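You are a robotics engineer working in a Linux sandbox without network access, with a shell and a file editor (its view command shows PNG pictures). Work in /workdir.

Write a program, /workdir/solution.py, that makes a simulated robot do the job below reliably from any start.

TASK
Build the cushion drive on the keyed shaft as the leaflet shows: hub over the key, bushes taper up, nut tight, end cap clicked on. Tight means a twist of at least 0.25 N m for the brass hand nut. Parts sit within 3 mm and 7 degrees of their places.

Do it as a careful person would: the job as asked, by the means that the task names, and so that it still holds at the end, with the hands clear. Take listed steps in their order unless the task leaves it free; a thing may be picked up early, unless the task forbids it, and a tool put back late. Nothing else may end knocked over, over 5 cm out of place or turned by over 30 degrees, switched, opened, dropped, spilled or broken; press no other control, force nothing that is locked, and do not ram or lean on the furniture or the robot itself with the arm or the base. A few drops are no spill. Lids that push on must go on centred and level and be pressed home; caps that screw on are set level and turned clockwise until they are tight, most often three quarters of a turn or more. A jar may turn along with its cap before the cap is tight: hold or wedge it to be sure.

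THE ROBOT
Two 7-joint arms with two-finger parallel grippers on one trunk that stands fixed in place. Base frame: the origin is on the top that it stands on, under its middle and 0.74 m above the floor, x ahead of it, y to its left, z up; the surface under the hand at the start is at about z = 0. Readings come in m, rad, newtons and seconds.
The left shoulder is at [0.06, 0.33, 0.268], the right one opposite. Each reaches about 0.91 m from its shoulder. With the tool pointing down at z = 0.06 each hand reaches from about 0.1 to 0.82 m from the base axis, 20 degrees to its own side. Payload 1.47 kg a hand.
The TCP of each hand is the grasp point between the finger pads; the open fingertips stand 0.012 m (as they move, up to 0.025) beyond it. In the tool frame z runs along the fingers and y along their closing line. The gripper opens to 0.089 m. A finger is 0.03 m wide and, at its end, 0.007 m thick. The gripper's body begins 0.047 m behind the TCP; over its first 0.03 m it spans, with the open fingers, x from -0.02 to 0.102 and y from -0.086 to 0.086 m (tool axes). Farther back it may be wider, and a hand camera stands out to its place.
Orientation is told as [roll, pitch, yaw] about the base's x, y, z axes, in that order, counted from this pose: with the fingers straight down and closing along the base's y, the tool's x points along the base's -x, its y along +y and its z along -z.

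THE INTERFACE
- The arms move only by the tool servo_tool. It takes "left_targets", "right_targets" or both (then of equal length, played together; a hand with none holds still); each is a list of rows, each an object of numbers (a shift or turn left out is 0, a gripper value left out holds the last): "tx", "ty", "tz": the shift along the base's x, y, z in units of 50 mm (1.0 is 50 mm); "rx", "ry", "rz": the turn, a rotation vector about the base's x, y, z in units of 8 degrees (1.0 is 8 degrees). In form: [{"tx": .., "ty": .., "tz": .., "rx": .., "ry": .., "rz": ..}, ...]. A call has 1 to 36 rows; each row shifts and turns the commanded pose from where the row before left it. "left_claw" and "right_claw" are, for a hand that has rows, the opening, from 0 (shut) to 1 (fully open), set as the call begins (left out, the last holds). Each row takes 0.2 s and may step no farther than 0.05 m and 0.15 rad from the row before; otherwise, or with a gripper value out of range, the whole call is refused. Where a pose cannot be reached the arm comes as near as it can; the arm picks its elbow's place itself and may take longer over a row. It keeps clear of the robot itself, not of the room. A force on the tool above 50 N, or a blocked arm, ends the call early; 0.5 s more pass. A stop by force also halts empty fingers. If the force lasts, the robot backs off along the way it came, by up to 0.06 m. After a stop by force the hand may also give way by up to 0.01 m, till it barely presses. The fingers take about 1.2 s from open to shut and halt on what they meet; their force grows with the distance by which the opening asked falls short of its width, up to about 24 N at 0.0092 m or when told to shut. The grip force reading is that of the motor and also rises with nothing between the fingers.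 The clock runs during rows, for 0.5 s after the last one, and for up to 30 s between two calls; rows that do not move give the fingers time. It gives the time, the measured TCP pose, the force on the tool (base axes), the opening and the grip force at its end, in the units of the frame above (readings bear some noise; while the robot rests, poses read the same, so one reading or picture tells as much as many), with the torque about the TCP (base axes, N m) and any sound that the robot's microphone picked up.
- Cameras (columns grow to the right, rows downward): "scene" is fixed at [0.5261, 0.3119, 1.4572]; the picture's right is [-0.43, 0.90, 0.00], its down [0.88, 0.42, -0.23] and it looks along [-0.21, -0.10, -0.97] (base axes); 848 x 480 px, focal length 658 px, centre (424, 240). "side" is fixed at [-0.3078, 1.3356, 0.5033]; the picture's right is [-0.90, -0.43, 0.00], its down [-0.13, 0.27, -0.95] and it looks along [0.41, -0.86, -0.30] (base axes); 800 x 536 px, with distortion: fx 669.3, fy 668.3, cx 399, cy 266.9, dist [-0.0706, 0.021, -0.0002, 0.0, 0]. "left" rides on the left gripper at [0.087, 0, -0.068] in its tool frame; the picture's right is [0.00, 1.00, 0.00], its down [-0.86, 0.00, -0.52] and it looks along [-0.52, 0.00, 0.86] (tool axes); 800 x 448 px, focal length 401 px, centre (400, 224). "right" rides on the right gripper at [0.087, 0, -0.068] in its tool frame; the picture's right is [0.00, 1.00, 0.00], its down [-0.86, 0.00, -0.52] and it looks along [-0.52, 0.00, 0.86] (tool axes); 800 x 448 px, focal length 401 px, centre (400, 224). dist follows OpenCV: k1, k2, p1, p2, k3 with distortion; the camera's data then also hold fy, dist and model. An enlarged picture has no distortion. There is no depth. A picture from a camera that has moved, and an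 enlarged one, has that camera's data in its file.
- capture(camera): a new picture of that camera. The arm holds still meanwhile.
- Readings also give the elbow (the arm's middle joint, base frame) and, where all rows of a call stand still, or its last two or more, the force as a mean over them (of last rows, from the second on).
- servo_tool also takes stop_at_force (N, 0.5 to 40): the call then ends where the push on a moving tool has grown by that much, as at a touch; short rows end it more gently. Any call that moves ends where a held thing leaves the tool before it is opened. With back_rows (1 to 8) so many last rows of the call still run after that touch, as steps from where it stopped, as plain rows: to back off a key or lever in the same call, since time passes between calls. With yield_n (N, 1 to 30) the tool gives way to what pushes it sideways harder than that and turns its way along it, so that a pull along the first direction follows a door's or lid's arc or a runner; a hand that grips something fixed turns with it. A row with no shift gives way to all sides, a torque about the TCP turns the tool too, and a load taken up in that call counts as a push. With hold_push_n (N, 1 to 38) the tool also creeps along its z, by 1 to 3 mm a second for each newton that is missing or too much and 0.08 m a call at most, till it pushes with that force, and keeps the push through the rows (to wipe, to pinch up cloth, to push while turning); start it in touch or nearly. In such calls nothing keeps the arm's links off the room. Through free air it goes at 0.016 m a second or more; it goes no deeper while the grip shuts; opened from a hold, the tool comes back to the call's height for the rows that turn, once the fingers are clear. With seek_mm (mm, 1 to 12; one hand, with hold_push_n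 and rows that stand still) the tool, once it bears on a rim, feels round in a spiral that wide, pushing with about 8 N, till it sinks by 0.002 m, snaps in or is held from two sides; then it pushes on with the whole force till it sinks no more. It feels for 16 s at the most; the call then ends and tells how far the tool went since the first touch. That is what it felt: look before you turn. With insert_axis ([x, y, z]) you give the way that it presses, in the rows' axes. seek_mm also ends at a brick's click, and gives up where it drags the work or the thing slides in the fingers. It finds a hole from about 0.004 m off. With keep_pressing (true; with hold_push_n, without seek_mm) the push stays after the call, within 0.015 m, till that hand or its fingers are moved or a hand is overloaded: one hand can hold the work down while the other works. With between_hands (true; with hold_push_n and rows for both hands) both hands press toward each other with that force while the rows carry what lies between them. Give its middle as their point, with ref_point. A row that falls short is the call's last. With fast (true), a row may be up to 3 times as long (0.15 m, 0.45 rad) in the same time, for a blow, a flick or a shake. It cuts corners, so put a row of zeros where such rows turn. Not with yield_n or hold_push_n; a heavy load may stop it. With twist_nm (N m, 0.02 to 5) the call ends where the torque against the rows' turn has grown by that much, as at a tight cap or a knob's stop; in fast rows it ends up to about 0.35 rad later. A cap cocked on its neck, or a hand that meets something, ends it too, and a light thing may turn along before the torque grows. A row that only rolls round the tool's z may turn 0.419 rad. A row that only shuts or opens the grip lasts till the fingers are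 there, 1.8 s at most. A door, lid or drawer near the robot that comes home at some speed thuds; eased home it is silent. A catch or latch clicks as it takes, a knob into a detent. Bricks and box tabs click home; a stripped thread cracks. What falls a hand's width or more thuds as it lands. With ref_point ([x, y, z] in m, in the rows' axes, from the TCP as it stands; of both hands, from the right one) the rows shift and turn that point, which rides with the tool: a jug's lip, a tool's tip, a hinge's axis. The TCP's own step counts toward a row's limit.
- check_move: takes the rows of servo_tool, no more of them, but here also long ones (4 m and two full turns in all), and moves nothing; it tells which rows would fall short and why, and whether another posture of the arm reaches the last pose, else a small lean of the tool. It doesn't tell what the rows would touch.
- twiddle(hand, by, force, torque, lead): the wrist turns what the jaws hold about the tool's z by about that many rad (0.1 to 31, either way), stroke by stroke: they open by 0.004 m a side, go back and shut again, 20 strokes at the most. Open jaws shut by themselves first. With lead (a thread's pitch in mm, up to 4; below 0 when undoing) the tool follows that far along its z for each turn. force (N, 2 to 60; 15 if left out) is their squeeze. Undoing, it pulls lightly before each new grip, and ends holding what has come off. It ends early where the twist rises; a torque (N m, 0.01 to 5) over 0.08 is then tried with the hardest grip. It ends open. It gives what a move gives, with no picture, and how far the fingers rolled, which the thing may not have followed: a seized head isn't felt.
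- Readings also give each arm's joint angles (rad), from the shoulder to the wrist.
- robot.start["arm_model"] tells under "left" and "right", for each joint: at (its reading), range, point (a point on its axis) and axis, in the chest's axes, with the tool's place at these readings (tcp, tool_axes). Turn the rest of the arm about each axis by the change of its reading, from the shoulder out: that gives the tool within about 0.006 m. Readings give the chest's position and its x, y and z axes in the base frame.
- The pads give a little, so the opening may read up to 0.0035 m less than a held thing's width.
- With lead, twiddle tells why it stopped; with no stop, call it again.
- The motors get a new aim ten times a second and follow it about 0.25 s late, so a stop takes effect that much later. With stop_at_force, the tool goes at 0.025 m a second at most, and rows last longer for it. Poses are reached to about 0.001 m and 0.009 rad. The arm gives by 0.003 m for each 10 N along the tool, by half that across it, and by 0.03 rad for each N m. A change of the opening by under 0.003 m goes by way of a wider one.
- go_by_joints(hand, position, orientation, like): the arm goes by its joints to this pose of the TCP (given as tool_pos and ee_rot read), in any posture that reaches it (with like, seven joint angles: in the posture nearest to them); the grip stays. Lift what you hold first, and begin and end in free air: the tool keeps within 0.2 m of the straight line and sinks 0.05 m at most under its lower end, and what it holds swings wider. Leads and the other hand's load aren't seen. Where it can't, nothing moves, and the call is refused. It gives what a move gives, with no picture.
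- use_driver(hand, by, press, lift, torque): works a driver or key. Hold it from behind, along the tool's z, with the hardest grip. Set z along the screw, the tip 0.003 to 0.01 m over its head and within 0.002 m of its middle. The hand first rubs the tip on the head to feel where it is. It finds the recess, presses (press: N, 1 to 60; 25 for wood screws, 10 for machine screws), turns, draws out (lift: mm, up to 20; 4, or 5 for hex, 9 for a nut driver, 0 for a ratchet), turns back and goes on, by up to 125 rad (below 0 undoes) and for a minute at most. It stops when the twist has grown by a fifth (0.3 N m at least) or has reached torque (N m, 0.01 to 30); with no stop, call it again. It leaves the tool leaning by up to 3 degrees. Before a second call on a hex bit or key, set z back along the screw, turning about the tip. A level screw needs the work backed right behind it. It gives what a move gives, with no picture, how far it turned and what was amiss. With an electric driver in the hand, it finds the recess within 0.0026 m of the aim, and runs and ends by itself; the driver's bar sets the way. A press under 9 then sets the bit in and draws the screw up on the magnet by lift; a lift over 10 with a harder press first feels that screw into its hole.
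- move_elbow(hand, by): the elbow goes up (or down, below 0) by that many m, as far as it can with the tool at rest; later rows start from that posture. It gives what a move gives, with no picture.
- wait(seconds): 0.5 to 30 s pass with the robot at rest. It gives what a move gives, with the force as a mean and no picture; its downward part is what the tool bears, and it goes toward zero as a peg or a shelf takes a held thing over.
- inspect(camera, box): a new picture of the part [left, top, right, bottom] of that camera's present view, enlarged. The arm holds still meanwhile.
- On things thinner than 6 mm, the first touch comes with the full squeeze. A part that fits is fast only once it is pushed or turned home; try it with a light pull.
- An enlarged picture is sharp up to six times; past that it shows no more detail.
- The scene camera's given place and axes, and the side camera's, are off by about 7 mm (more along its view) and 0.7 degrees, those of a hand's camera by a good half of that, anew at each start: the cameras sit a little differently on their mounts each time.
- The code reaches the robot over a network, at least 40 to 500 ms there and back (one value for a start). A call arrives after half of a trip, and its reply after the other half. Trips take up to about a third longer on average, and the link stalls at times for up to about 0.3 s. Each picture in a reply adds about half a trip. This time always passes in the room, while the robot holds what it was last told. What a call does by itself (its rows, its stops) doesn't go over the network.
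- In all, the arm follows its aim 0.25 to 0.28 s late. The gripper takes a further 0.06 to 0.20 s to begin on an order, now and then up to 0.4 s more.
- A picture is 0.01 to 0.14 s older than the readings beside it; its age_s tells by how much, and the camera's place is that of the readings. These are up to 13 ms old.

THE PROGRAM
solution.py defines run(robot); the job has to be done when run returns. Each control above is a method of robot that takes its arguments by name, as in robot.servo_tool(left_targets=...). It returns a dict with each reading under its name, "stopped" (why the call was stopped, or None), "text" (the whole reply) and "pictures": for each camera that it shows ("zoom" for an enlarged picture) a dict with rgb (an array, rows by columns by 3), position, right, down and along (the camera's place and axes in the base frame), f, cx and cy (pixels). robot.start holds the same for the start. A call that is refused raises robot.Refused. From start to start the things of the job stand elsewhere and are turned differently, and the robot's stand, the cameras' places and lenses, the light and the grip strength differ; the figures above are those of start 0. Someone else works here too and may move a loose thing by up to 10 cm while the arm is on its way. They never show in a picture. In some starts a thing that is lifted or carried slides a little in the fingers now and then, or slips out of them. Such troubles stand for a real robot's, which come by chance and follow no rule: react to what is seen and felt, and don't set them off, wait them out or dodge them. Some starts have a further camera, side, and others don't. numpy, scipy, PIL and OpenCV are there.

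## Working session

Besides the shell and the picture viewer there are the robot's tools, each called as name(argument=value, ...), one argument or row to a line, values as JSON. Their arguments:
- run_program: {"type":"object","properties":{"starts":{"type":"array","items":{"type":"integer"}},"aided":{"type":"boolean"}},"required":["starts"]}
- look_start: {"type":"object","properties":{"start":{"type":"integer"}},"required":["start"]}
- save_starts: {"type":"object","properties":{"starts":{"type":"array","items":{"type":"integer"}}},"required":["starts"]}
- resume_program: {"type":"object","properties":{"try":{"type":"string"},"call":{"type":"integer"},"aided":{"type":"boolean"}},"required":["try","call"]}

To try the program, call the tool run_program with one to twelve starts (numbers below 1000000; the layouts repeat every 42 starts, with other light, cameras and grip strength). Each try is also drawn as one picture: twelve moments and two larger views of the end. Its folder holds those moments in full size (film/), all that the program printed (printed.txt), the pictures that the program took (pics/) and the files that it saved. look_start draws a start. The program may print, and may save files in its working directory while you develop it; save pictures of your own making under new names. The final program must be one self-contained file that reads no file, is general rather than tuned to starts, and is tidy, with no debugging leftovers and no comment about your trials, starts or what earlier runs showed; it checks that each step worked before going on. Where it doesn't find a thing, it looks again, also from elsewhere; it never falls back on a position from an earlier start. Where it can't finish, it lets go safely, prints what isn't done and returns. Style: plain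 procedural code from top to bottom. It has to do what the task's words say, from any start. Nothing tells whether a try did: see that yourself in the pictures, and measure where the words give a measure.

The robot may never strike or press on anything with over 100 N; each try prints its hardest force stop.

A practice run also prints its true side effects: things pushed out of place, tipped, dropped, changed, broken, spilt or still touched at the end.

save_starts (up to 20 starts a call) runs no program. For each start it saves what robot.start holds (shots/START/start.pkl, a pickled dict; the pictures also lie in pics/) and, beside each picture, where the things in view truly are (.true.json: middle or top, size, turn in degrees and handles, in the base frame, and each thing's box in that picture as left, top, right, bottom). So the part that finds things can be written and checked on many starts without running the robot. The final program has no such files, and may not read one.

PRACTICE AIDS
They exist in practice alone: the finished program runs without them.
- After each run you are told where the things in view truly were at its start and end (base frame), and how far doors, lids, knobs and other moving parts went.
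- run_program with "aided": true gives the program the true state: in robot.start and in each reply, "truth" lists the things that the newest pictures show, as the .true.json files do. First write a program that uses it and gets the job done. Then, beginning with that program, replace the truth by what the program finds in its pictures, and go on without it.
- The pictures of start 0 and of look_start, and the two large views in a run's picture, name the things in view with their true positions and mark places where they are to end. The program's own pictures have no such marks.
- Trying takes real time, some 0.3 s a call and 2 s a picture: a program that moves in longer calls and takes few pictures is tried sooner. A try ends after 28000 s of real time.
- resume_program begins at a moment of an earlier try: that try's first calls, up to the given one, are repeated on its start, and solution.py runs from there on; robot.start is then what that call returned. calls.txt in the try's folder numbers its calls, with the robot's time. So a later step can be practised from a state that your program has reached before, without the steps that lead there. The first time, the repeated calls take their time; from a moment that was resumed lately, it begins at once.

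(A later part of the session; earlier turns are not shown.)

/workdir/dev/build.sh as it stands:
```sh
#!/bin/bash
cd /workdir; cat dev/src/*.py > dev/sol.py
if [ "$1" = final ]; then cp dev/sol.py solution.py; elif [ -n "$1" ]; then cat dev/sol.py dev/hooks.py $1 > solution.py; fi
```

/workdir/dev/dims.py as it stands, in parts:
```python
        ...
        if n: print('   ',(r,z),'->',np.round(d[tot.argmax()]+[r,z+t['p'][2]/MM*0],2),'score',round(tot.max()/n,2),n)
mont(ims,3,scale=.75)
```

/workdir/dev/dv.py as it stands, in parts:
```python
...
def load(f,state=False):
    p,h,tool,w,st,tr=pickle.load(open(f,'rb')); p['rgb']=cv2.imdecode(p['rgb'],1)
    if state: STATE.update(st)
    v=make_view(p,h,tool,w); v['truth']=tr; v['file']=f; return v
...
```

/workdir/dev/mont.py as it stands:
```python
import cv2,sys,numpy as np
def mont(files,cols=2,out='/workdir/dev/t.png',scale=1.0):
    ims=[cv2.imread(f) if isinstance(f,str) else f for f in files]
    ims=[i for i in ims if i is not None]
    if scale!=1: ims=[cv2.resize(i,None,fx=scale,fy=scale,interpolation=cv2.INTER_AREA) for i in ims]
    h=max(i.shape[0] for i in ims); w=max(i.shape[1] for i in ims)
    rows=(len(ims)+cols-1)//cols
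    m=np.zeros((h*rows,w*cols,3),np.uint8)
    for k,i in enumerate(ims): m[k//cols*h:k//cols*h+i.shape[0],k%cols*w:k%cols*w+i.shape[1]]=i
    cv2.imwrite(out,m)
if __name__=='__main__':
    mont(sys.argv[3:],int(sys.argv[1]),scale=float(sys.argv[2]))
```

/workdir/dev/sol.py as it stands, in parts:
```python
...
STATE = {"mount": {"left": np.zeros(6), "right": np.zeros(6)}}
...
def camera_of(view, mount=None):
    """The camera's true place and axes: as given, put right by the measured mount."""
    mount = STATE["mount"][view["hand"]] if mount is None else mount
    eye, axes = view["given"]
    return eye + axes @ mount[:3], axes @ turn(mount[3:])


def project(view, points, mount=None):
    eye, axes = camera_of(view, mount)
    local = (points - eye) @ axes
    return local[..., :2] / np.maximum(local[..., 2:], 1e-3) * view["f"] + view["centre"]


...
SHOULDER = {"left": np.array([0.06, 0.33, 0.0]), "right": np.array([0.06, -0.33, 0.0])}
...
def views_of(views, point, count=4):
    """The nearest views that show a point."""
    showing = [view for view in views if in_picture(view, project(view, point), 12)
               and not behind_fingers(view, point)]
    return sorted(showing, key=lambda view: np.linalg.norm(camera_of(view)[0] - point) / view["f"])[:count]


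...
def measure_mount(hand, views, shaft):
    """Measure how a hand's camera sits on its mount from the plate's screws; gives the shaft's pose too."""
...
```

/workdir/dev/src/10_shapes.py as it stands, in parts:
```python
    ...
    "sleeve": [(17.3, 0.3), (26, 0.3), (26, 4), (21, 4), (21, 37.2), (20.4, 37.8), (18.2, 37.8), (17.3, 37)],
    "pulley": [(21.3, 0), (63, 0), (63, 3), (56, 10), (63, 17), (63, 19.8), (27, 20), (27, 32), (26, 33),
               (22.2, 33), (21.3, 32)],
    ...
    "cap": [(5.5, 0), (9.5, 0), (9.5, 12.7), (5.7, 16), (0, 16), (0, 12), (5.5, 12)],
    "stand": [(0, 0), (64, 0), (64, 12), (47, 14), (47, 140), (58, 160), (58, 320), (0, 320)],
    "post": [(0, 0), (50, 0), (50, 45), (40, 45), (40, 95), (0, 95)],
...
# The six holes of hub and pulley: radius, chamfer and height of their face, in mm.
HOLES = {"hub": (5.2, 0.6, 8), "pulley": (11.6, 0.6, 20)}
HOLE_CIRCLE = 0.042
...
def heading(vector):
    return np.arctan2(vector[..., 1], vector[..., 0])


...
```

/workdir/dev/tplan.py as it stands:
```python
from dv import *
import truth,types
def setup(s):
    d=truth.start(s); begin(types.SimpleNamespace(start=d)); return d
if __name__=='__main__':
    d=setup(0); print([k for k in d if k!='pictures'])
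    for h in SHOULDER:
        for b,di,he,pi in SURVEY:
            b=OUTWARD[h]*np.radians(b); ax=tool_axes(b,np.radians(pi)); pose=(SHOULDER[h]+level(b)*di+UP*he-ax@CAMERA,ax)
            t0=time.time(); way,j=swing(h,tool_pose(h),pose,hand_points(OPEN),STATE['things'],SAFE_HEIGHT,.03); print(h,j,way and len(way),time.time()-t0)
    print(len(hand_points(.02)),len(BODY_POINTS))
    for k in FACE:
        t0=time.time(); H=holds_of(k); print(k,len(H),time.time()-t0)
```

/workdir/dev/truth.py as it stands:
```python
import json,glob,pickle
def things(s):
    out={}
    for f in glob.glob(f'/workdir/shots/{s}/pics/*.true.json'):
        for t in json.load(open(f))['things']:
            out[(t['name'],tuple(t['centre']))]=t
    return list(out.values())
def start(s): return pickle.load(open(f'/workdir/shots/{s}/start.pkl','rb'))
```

View /workdir/dev/t.png

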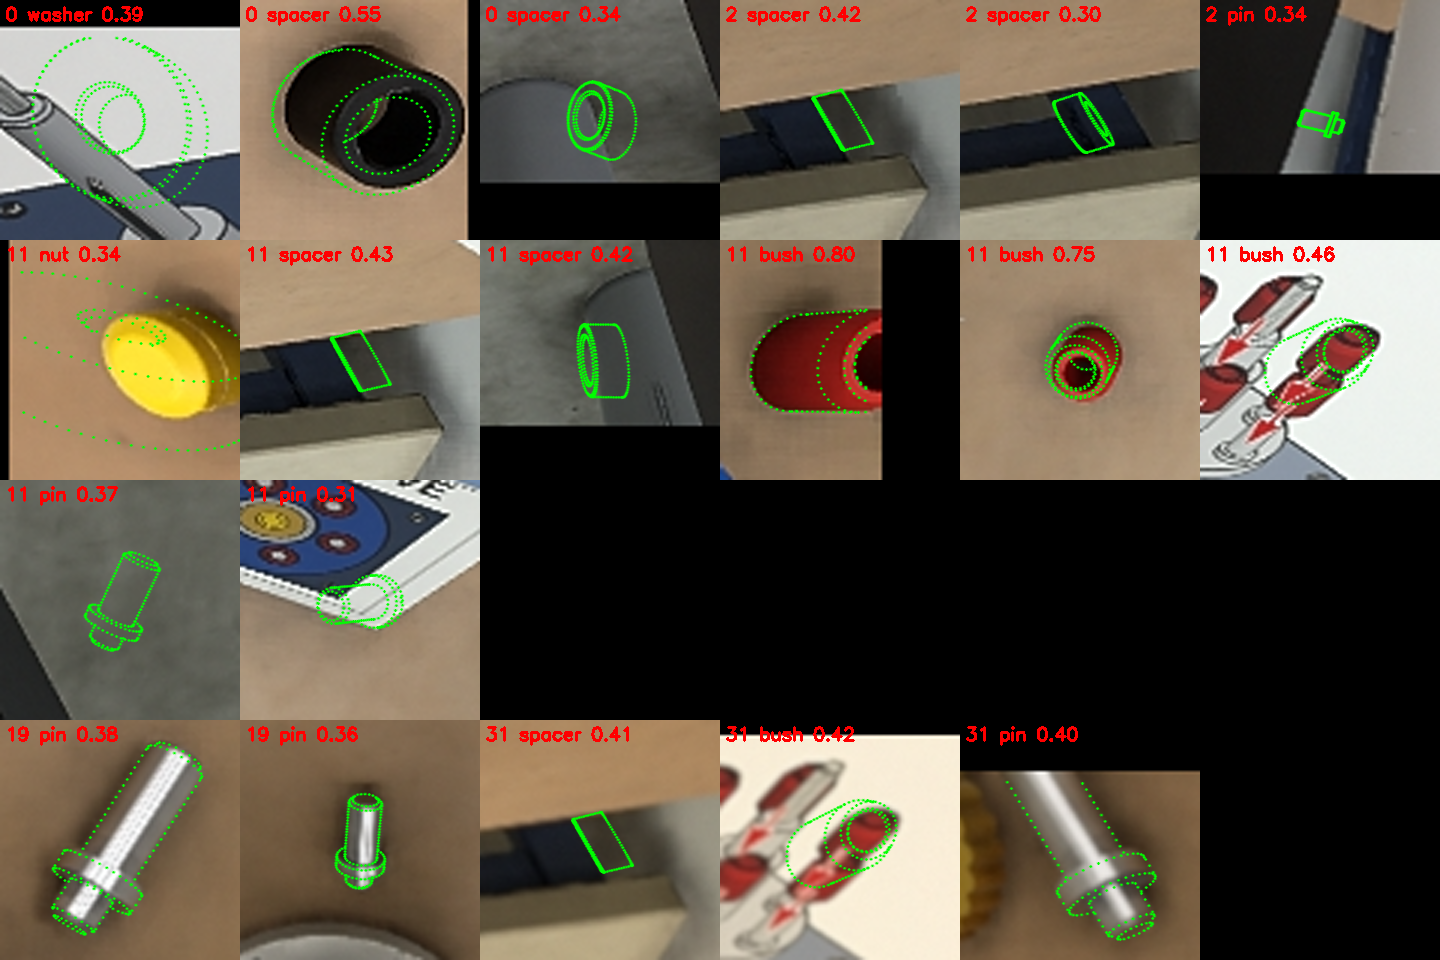

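```bash
cd /workdir/dev; python3 - <<'E'
from dv import *
from tplan import setup
ims=[]
for s,P in [(2,[.332,-.13,.019]),(11,[.381,.019,.014]),(20,[.36,.372,.025]),(31,[.393,-.034,.008])]:
    setup(s); d=f'../runs/009_start{s}'
    vs=[load(f) for f in sorted(glob.glob(d+'/v*.pkl'))]
    STATE['mount']=pickle.load(open(d+'/state.pkl','rb'))['mount']
    P=np.array(P); w=views_of(vs,P,6)
    for v in w:
        c=project(v,P); k=.035/np.linalg.norm(camera_of(v)[0]-P)*401
        ims.append(cv2.warpAffine(v['rgb'][:,:,::-1],np.float32([[120/k,0,120-c[0]*120/k],[0,120/k,120-c[1]*120/k]]),(240,240),flags=cv2.INTER_CUBIC))
    ims+=[np.zeros((240,240,3),np.uint8)]*(6-len(w))
mont(ims,6)
E
sed -i "s#^STATE\['mount'\]\['left'\]=.*#STATE['mount']=pickle.load(open('/workdir/runs/009_start0/state.pkl','rb'))['mount']; STATE['mount']['left']=np.load('/workdir/dev/m_left0.npy'); print(STATE['mount'])#; s#mont(ims,3,scale=.75)#mont(ims,3,out='/workdir/dev/t1.png',scale=.65)#" dims.py; python3 dims.py spacer nut pulley washer cap
```

```text
{'left': array([-0.0005,  0.0007, -0.0021,  0.003 ,  0.0042,  0.0017]), 'right': array([ 0.0011, -0.0021, -0.0039, -0.0047, -0.0012, -0.0007])}
spacer [ 0.4879 -0.098   0.0009] 9.508361409461915e-09 [0.4171 0.4427]
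    (10.3, 0.3) -> [10.4 -0.4] score 0.41 41
    (16, 0.3) -> [16.1   0.65] score 0.47 33
    (16, 15.4) -> [15.9 15.5] score 0.57 128
    (15.4, 16) -> [15.9 15.5] score 0.57 122
    (11.3, 16) -> [11.2 16. ] score 0.4 90
    (10.3, 15) -> [10.25 14.95] score 0.43 77
nut [ 0.4    -0.0686  0.0039] 1.8589430433883915e-08 [0.3502 0.494 ]
    (5.2, 0) -> [5.35 0.35] score 0.63 20
    (19.6, 0) -> [18.9  0.7] score 0.21 38
    (19.6, 14) -> [19.8  13.95] score 0.4 144
    (6.1, 14) -> [ 5.4  13.35] score 0.67 48
    (5.2, 13.1) -> [ 5.3  13.25] score 0.68 35
pulley [ 0.2191 -0.0326 -0.0013] 42.87961257806082 [0.4418 0.6882]
    (21.3, 0) -> [21.6 -0.7] score 0.49 72
    (63, 0) -> [63.55  0.7 ] score 0.56 30
    (63, 3) -> [63.7   2.75] score 0.54 33
    (56, 10) -> [56.5  10.25] score 0.67 12
    (63, 17) -> [63.7  16.75] score 0.57 30
    (63, 19.8) -> [63.7 20.5] score 0.45 144
    (27, 20) -> [26.7 19.3] score 0.41 35
    (27, 32) -> [26.3 32.7] score 0.59 127
    (26, 33) -> [26.15 32.75] score 0.56 144
    (22.2, 33) -> [21.5 33.7] score 0.74 144
    (21.3, 32) -> [21.5 32.7] score 0.6 134
    (12.2, 20) -> [11.65 19.5 ] score 0.75 525
    (11.6, 19.4) -> [11.65 19.5 ] score 0.75 484
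washer [ 0.1345 -0.2039  0.    ] -1.9183922847434987e-08 [0.5501]
    (10.3, 0) -> [10.9   0.25] score 0.39 15
    (26, 0) -> [26.3  -0.25] score 0.4 35
    (26, 7.4) -> [26.05  7.5 ] score 0.69 72
    (25.4, 8) -> [26.05  7.5 ] score 0.69 72
    (11.3, 8) -> [11.3  8. ] score 0.57 45
    (10.3, 7) -> [10.25  7.  ] score 0.72 35
cap [0.5613 0.4031 0.0007] -1.7679782208588122e-06 [0.606  0.7257]
    (9.5, 0) -> [ 9.5 -0.7] score 0.76 33
    (9.5, 12.7) -> [ 9.5  12.75] score 0.8 68
    (5.7, 16) -> [ 5.55 16.  ] score 0.4 44
```

View /workdir/dev/t.png

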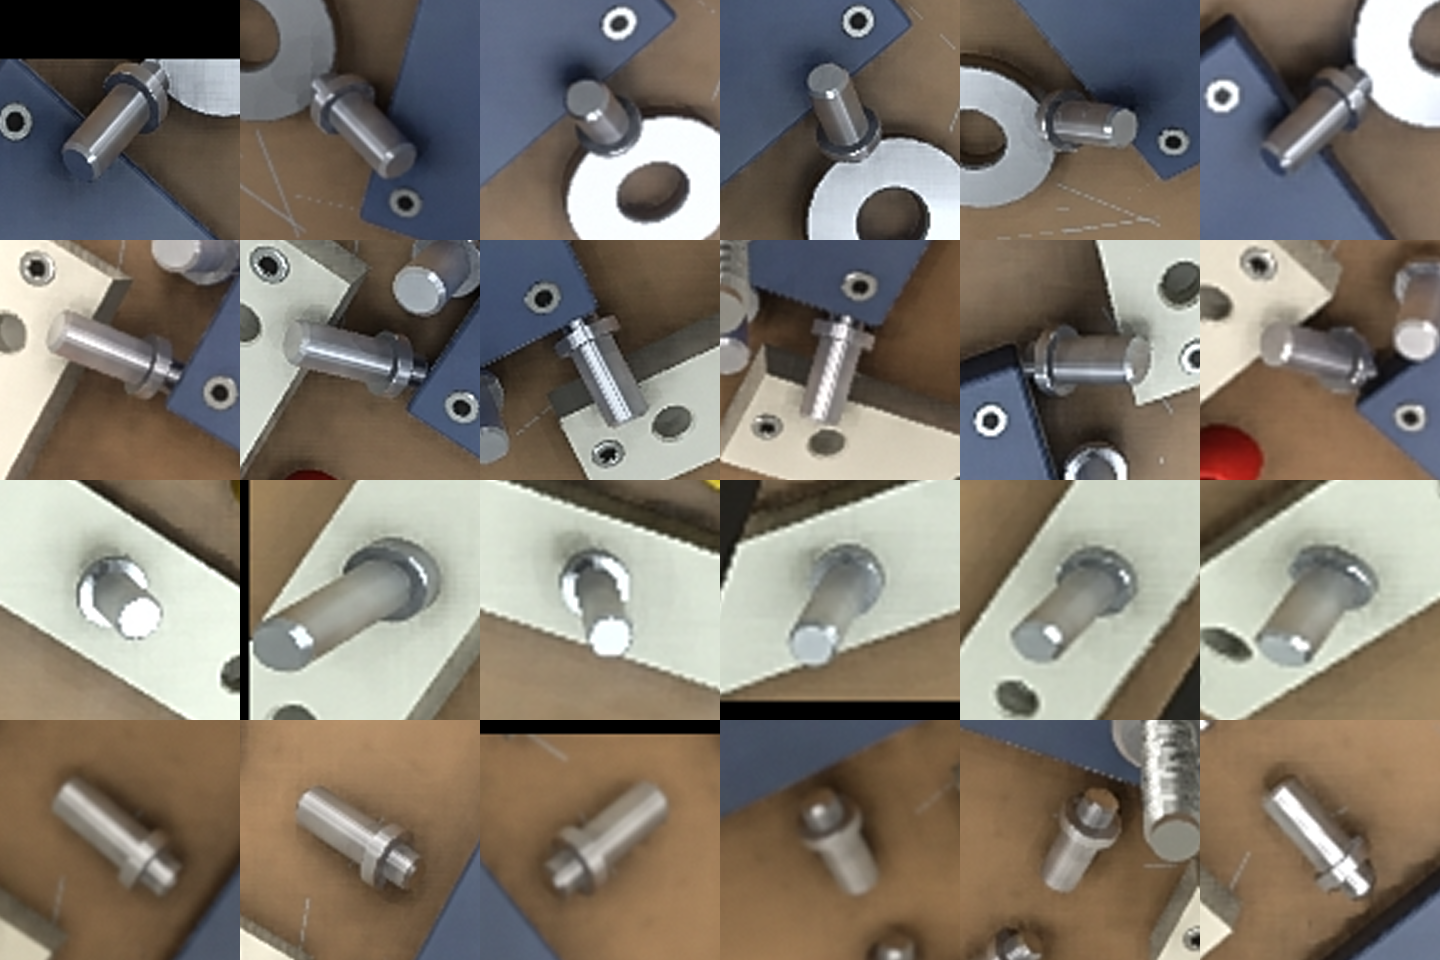

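View /workdir/dev/t1.png

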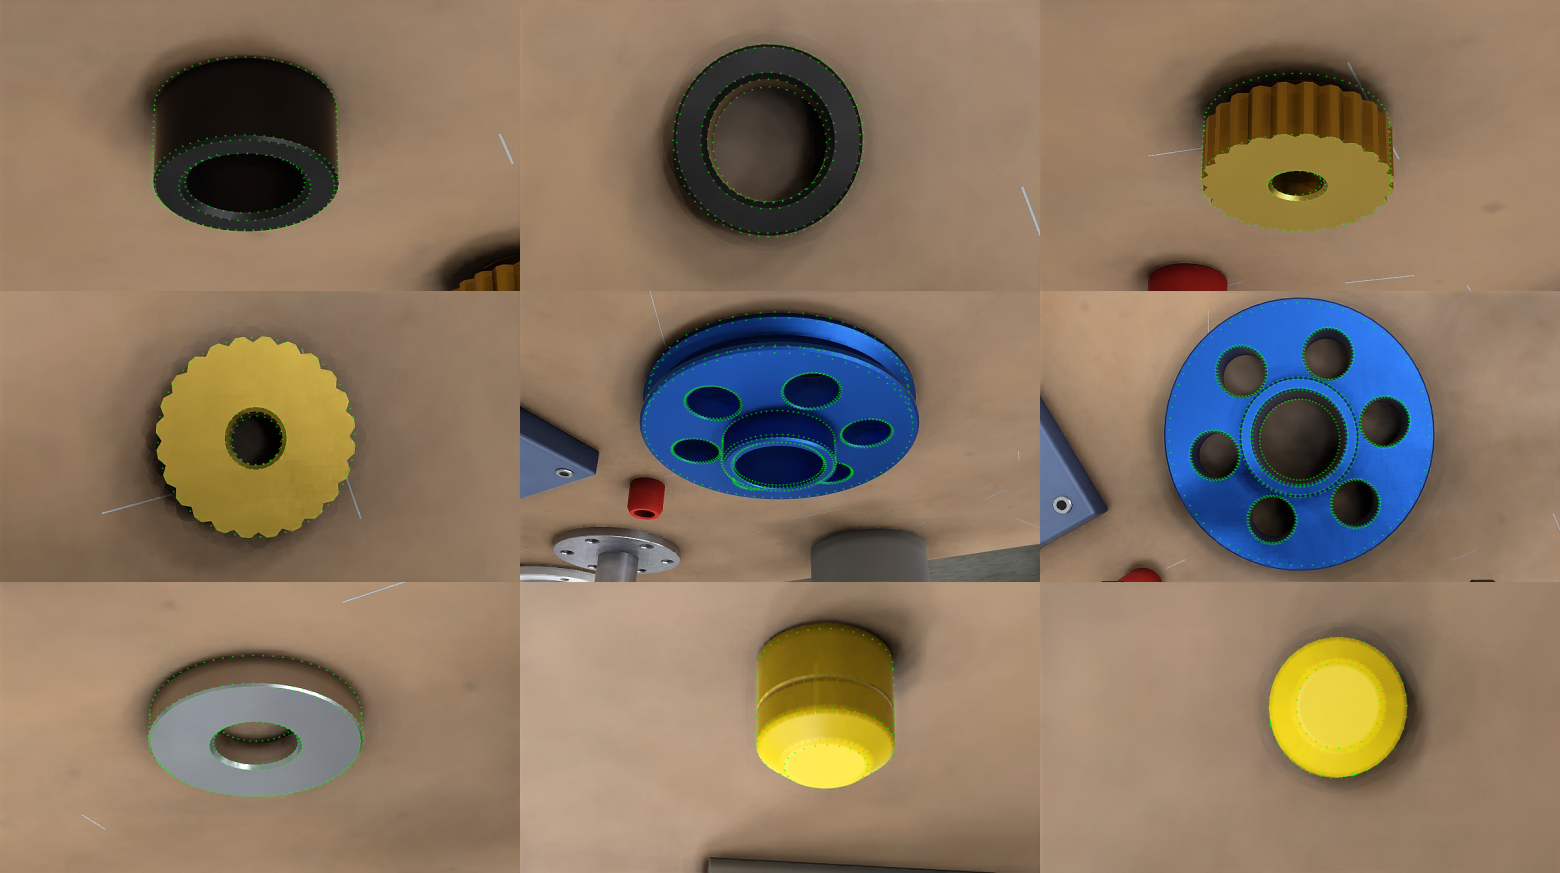

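```bash
cd /workdir/dev; python3 - <<'E'
p='src/10_shapes.py'; s=open(p).read()
a=s.index('    "pulley": [(21.3'); b=s.index('    "stand": [(0, 0)')
s=s[:a]+'''    "pulley": [(21.3, 0), (66, 0), (66, 2.5), (59, 9), (66, 15.5), (66, 18), (27, 18), (27, 31.7), (26.2, 32.5),
               (22, 32.5), (21.3, 31.7)],
    "washer": [(10.3, 0), (26, 0), (26, 7.4), (25.4, 8), (11.3, 8), (10.3, 7)],
    "spacer": [(10.3, 0.3), (16, 0.3), (16, 16.4), (15.4, 17), (11.3, 17), (10.3, 16)],
    "nut": [(5.2, 0), (12, 0), (12, 6), (19.6, 6), (19.6, 18), (6.1, 18), (5.2, 17.1)],
    "cap": [(5.5, 0), (9.5, 0), (9.5, 13.4), (5.7, 16.7), (0, 16.7), (0, 12), (5.5, 12)],
'''+s[b:]
s=s.replace('"pulley": (11.6, 0.6, 20)','"pulley": (11.6, 0.6, 18)')
open(p,'w').write(s)
E
./build.sh; python3 dims.py spacer nut pulley cap; cat > tcal.py <<'E'
from dv import *
from tplan import setup
import scipy.optimize as so
LS=sol.least_squares
def spy(*a,**k):
    f=LS(*a,**k); spy.f=f; return f
sol.least_squares=spy
for s in [0,2,11,19,31]:
    setup(s); d=f'../runs/009_start{s}'
    vs=[load(f) for f in sorted(glob.glob(d+'/v*.pkl'))]
    st=pickle.load(open(d+'/state.pkl','rb')); sh=st['things'][-1]
    for h in SHOULDER:
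        for name,w in (('near',[v for v in vs[14:] if v['hand']==h]),('all',[v for v in vs if v['hand']==h and views_of([v],sh['p'])])):
            STATE['mount'][h]=st['mount'][h]
            t=measure_mount(h,w,sh); f=spy.f; C=np.linalg.inv(f.jac.T@f.jac)*.3**2
            print(s,h,name,len(w),(len(f.fun)-6)//2,(STATE['mount'][h]*1000).round(1),(t['p'][:2]*1000).round(1),round(np.degrees(heading(t['R'][:,0])),2),'rms %.2f'%f.fun.std(),(np.sqrt(np.diag(C))*1000).round(1)[:6])
E
python3 tcal.py
```

```text
{'left': array([-0.0005,  0.0007, -0.0021,  0.003 ,  0.0042,  0.0017]), 'right': array([ 0.0011, -0.0021, -0.0039, -0.0047, -0.0012, -0.0007])}
spacer [ 0.4879 -0.098  -0.0001] 2.5423038103708313e-08 [0.3973 0.4368]
    (10.3, 0.3) -> [10.4  0.4] score 0.41 41
    (16, 0.3) -> [15.95  0.95] score 0.44 33
    (16, 16.4) -> [15.9 16.5] score 0.57 128
    (15.4, 17) -> [15.9 16.5] score 0.57 122
    (11.3, 17) -> [11.2 17. ] score 0.4 90
    (10.3, 16) -> [10.2  16.05] score 0.43 77
nut [ 0.4    -0.0687  0.    ] 1.7805346322820515e-09 [0.4075 0.4492]
    (5.2, 0) -> [5.45 0.7 ] score 0.62 20
    (12, 0) -> [12.55  0.15] score 0.36 15
    (19.6, 6) -> [18.9   5.35] score 0.41 38
    (19.6, 18) -> [19.8  17.85] score 0.4 144
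    (6.1, 18) -> [ 5.4 17.3] score 0.64 48
    (5.2, 17.1) -> [ 5.35 17.1 ] score 0.68 35
pulley [ 0.219  -0.0326  0.0006] 42.87132475376587 [0.5617 0.7234]
    (21.3, 0) -> [21.3   0.55] score 0.49 72
    (66, 0) -> [65.3  0.7] score 0.66 30
    (66, 2.5) -> [65.65  3.1 ] score 0.79 32
    (59, 9) -> [58.3  9.7] score 0.58 7
    (66, 15.5) -> [65.3 16.2] score 0.66 30
    (66, 18) -> [65.6 17.3] score 0.82 144
    (27, 18) -> [26.75 17.65] score 0.42 35
    (27, 31.7) -> [26.85 31.5 ] score 0.6 124
    (26.2, 32.5) -> [25.85 32.6 ] score 0.55 144
    (22, 32.5) -> [21.3 32. ] score 0.78 144
    (21.3, 31.7) -> [21.2 32. ] score 0.78 138
    (12.2, 18) -> [11.7 17.6] score 0.76 518
    (11.6, 17.4) -> [11.7  17.55] score 0.77 460
cap [0.5613 0.4031 0.    ] -2.7572016537714243e-06 [0.675  0.7285]
    (9.5, 0) -> [ 9.45 -0.1 ] score 0.78 33
    (9.5, 13.4) -> [ 9.5 13.5] score 0.79 67
    (5.7, 16.7) -> [ 5.55 16.7 ] score 0.4 44
0 left near 4 16 [ 0.7  0.2 -2.8  1.3 -0.4  2.5] [299.4 150.4] -0.08 rms 0.13 [0.4 0.4 0.2 1.3 1.9 6.4]
0 left all 8 31 [-0.1  0.4 -3.1  1.9  2.8  0.3] [299.3 150.5] 0.09 rms 0.29 [0.2 0.3 0.1 0.8 0.5 0.5]
0 right near 3 12 [ 1.1 -2.3 -3.9 -5.2 -1.5 -0.3] [299.3 150. ] 0.38 rms 0.24 [1.3 1.2 0.3 4.2 5.5 9.2]
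0 right all 4 14 [ 1.4 -1.8 -3.8 -3.6 -3.4  5.7] [299.3 150. ] 0.02 rms 0.22 [0.5 0.8 0.3 2.8 1.4 1.4]
2 left near 4 14 [-4.3  0.3  5.7 -4.3  2.7  1. ] [300.3 -49.2] -0.13 rms 0.15 [0.4 0.4 0.2 1.4 1.9 6.2]
2 left all 6 17 [-4.7  0.2  5.6 -4.8  4.3 -0.7] [300.2 -49.2] -0.0 rms 0.23 [0.2 0.4 0.2 1.2 0.7 0.7]
2 right near 4 15 [ 1.3  2.3 -7.1  9.6  3.9  3.7] [300.  -49.4] 0.36 rms 0.23 [0.4 0.5 0.2 1.6 2.  6.7]
2 right all 7 24 [ 1.4  2.5 -6.9 10.1  2.5 10.1] [300.1 -49.3] -0.01 rms 0.24 [0.3 0.4 0.2 1.1 0.6 0.6]
11 left near 4 15 [-1.9 -1.1  2.4  0.1  3.1  2.9] [300.4 -50.9] -0.26 rms 0.23 [0.4 0.4 0.2 1.4 2.  6.1]
11 left all 6 18 [-1.1 -0.5  2.6  2.   1.7 -4.2] [300.5 -50.9] 0.09 rms 0.26 [0.3 0.5 0.2 1.5 0.8 0.9]
11 right near 4 15 [ 6.2 -2.1  1.4 -3.1  0.8  1.4] [300.9 -50.7] 0.24 rms 0.19 [0.4 0.4 0.3 1.4 1.9 6.3]
11 right all 7 23 [ 7.3 -3.1  1.3 -7.3 -3.6  4.5] [300.8 -50.7] 0.03 rms 0.29 [0.2 0.4 0.2 1.2 0.6 0.7]
19 left near 4 14 [-3.2  1.5  2.9  1.8 -3.8 -6.1] [299.8  50. ] 0.19 rms 0.09 [0.4 0.4 0.2 1.4 1.9 6.3]
19 left all 7 22 [-2.8  1.5  2.9  1.7 -5.6 -3.4] [299.8  50. ] -0.0 rms 0.11 [0.2 0.3 0.2 0.9 0.5 0.5]
19 right near 4 15 [ 0.5 -1.2  6.7  8.3 -1.5 -2.1] [300.3  49.9] -0.07 rms 0.17 [0.4 0.4 0.2 1.3 1.8 6.1]
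19 right all 7 21 [ 0.8 -1.3  6.7  7.8 -2.2 -3.8] [300.3  49.9] 0.01 rms 0.22 [0.2 0.3 0.2 1.1 0.6 0.7]
31 left near 4 14 [-6.8  1.   1.4 -0.2 -1.7 -0.2] [299.8 -50.1] 0.15 rms 0.13 [0.5 0.4 0.2 1.5 2.1 6.4]
31 left all 6 18 [-6.3  1.1  1.5  0.2 -3.7  1.9] [299.8 -50.1] -0.0 rms 0.15 [0.3 0.4 0.2 1.3 0.7 0.7]
31 right near 4 15 [-2.2 -2.3 -4.4 10.1  7.2 -0.7] [299.9 -50.1] 0.05 rms 0.17 [0.4 0.4 0.2 1.3 1.9 6. ]
31 right all 8 28 [-1.7 -2.7 -4.9  8.5  5.3 -1. ] [299.9 -50.2] 0.02 rms 0.24 [0.2 0.3 0.2 0.8 0.7 0.5]
```

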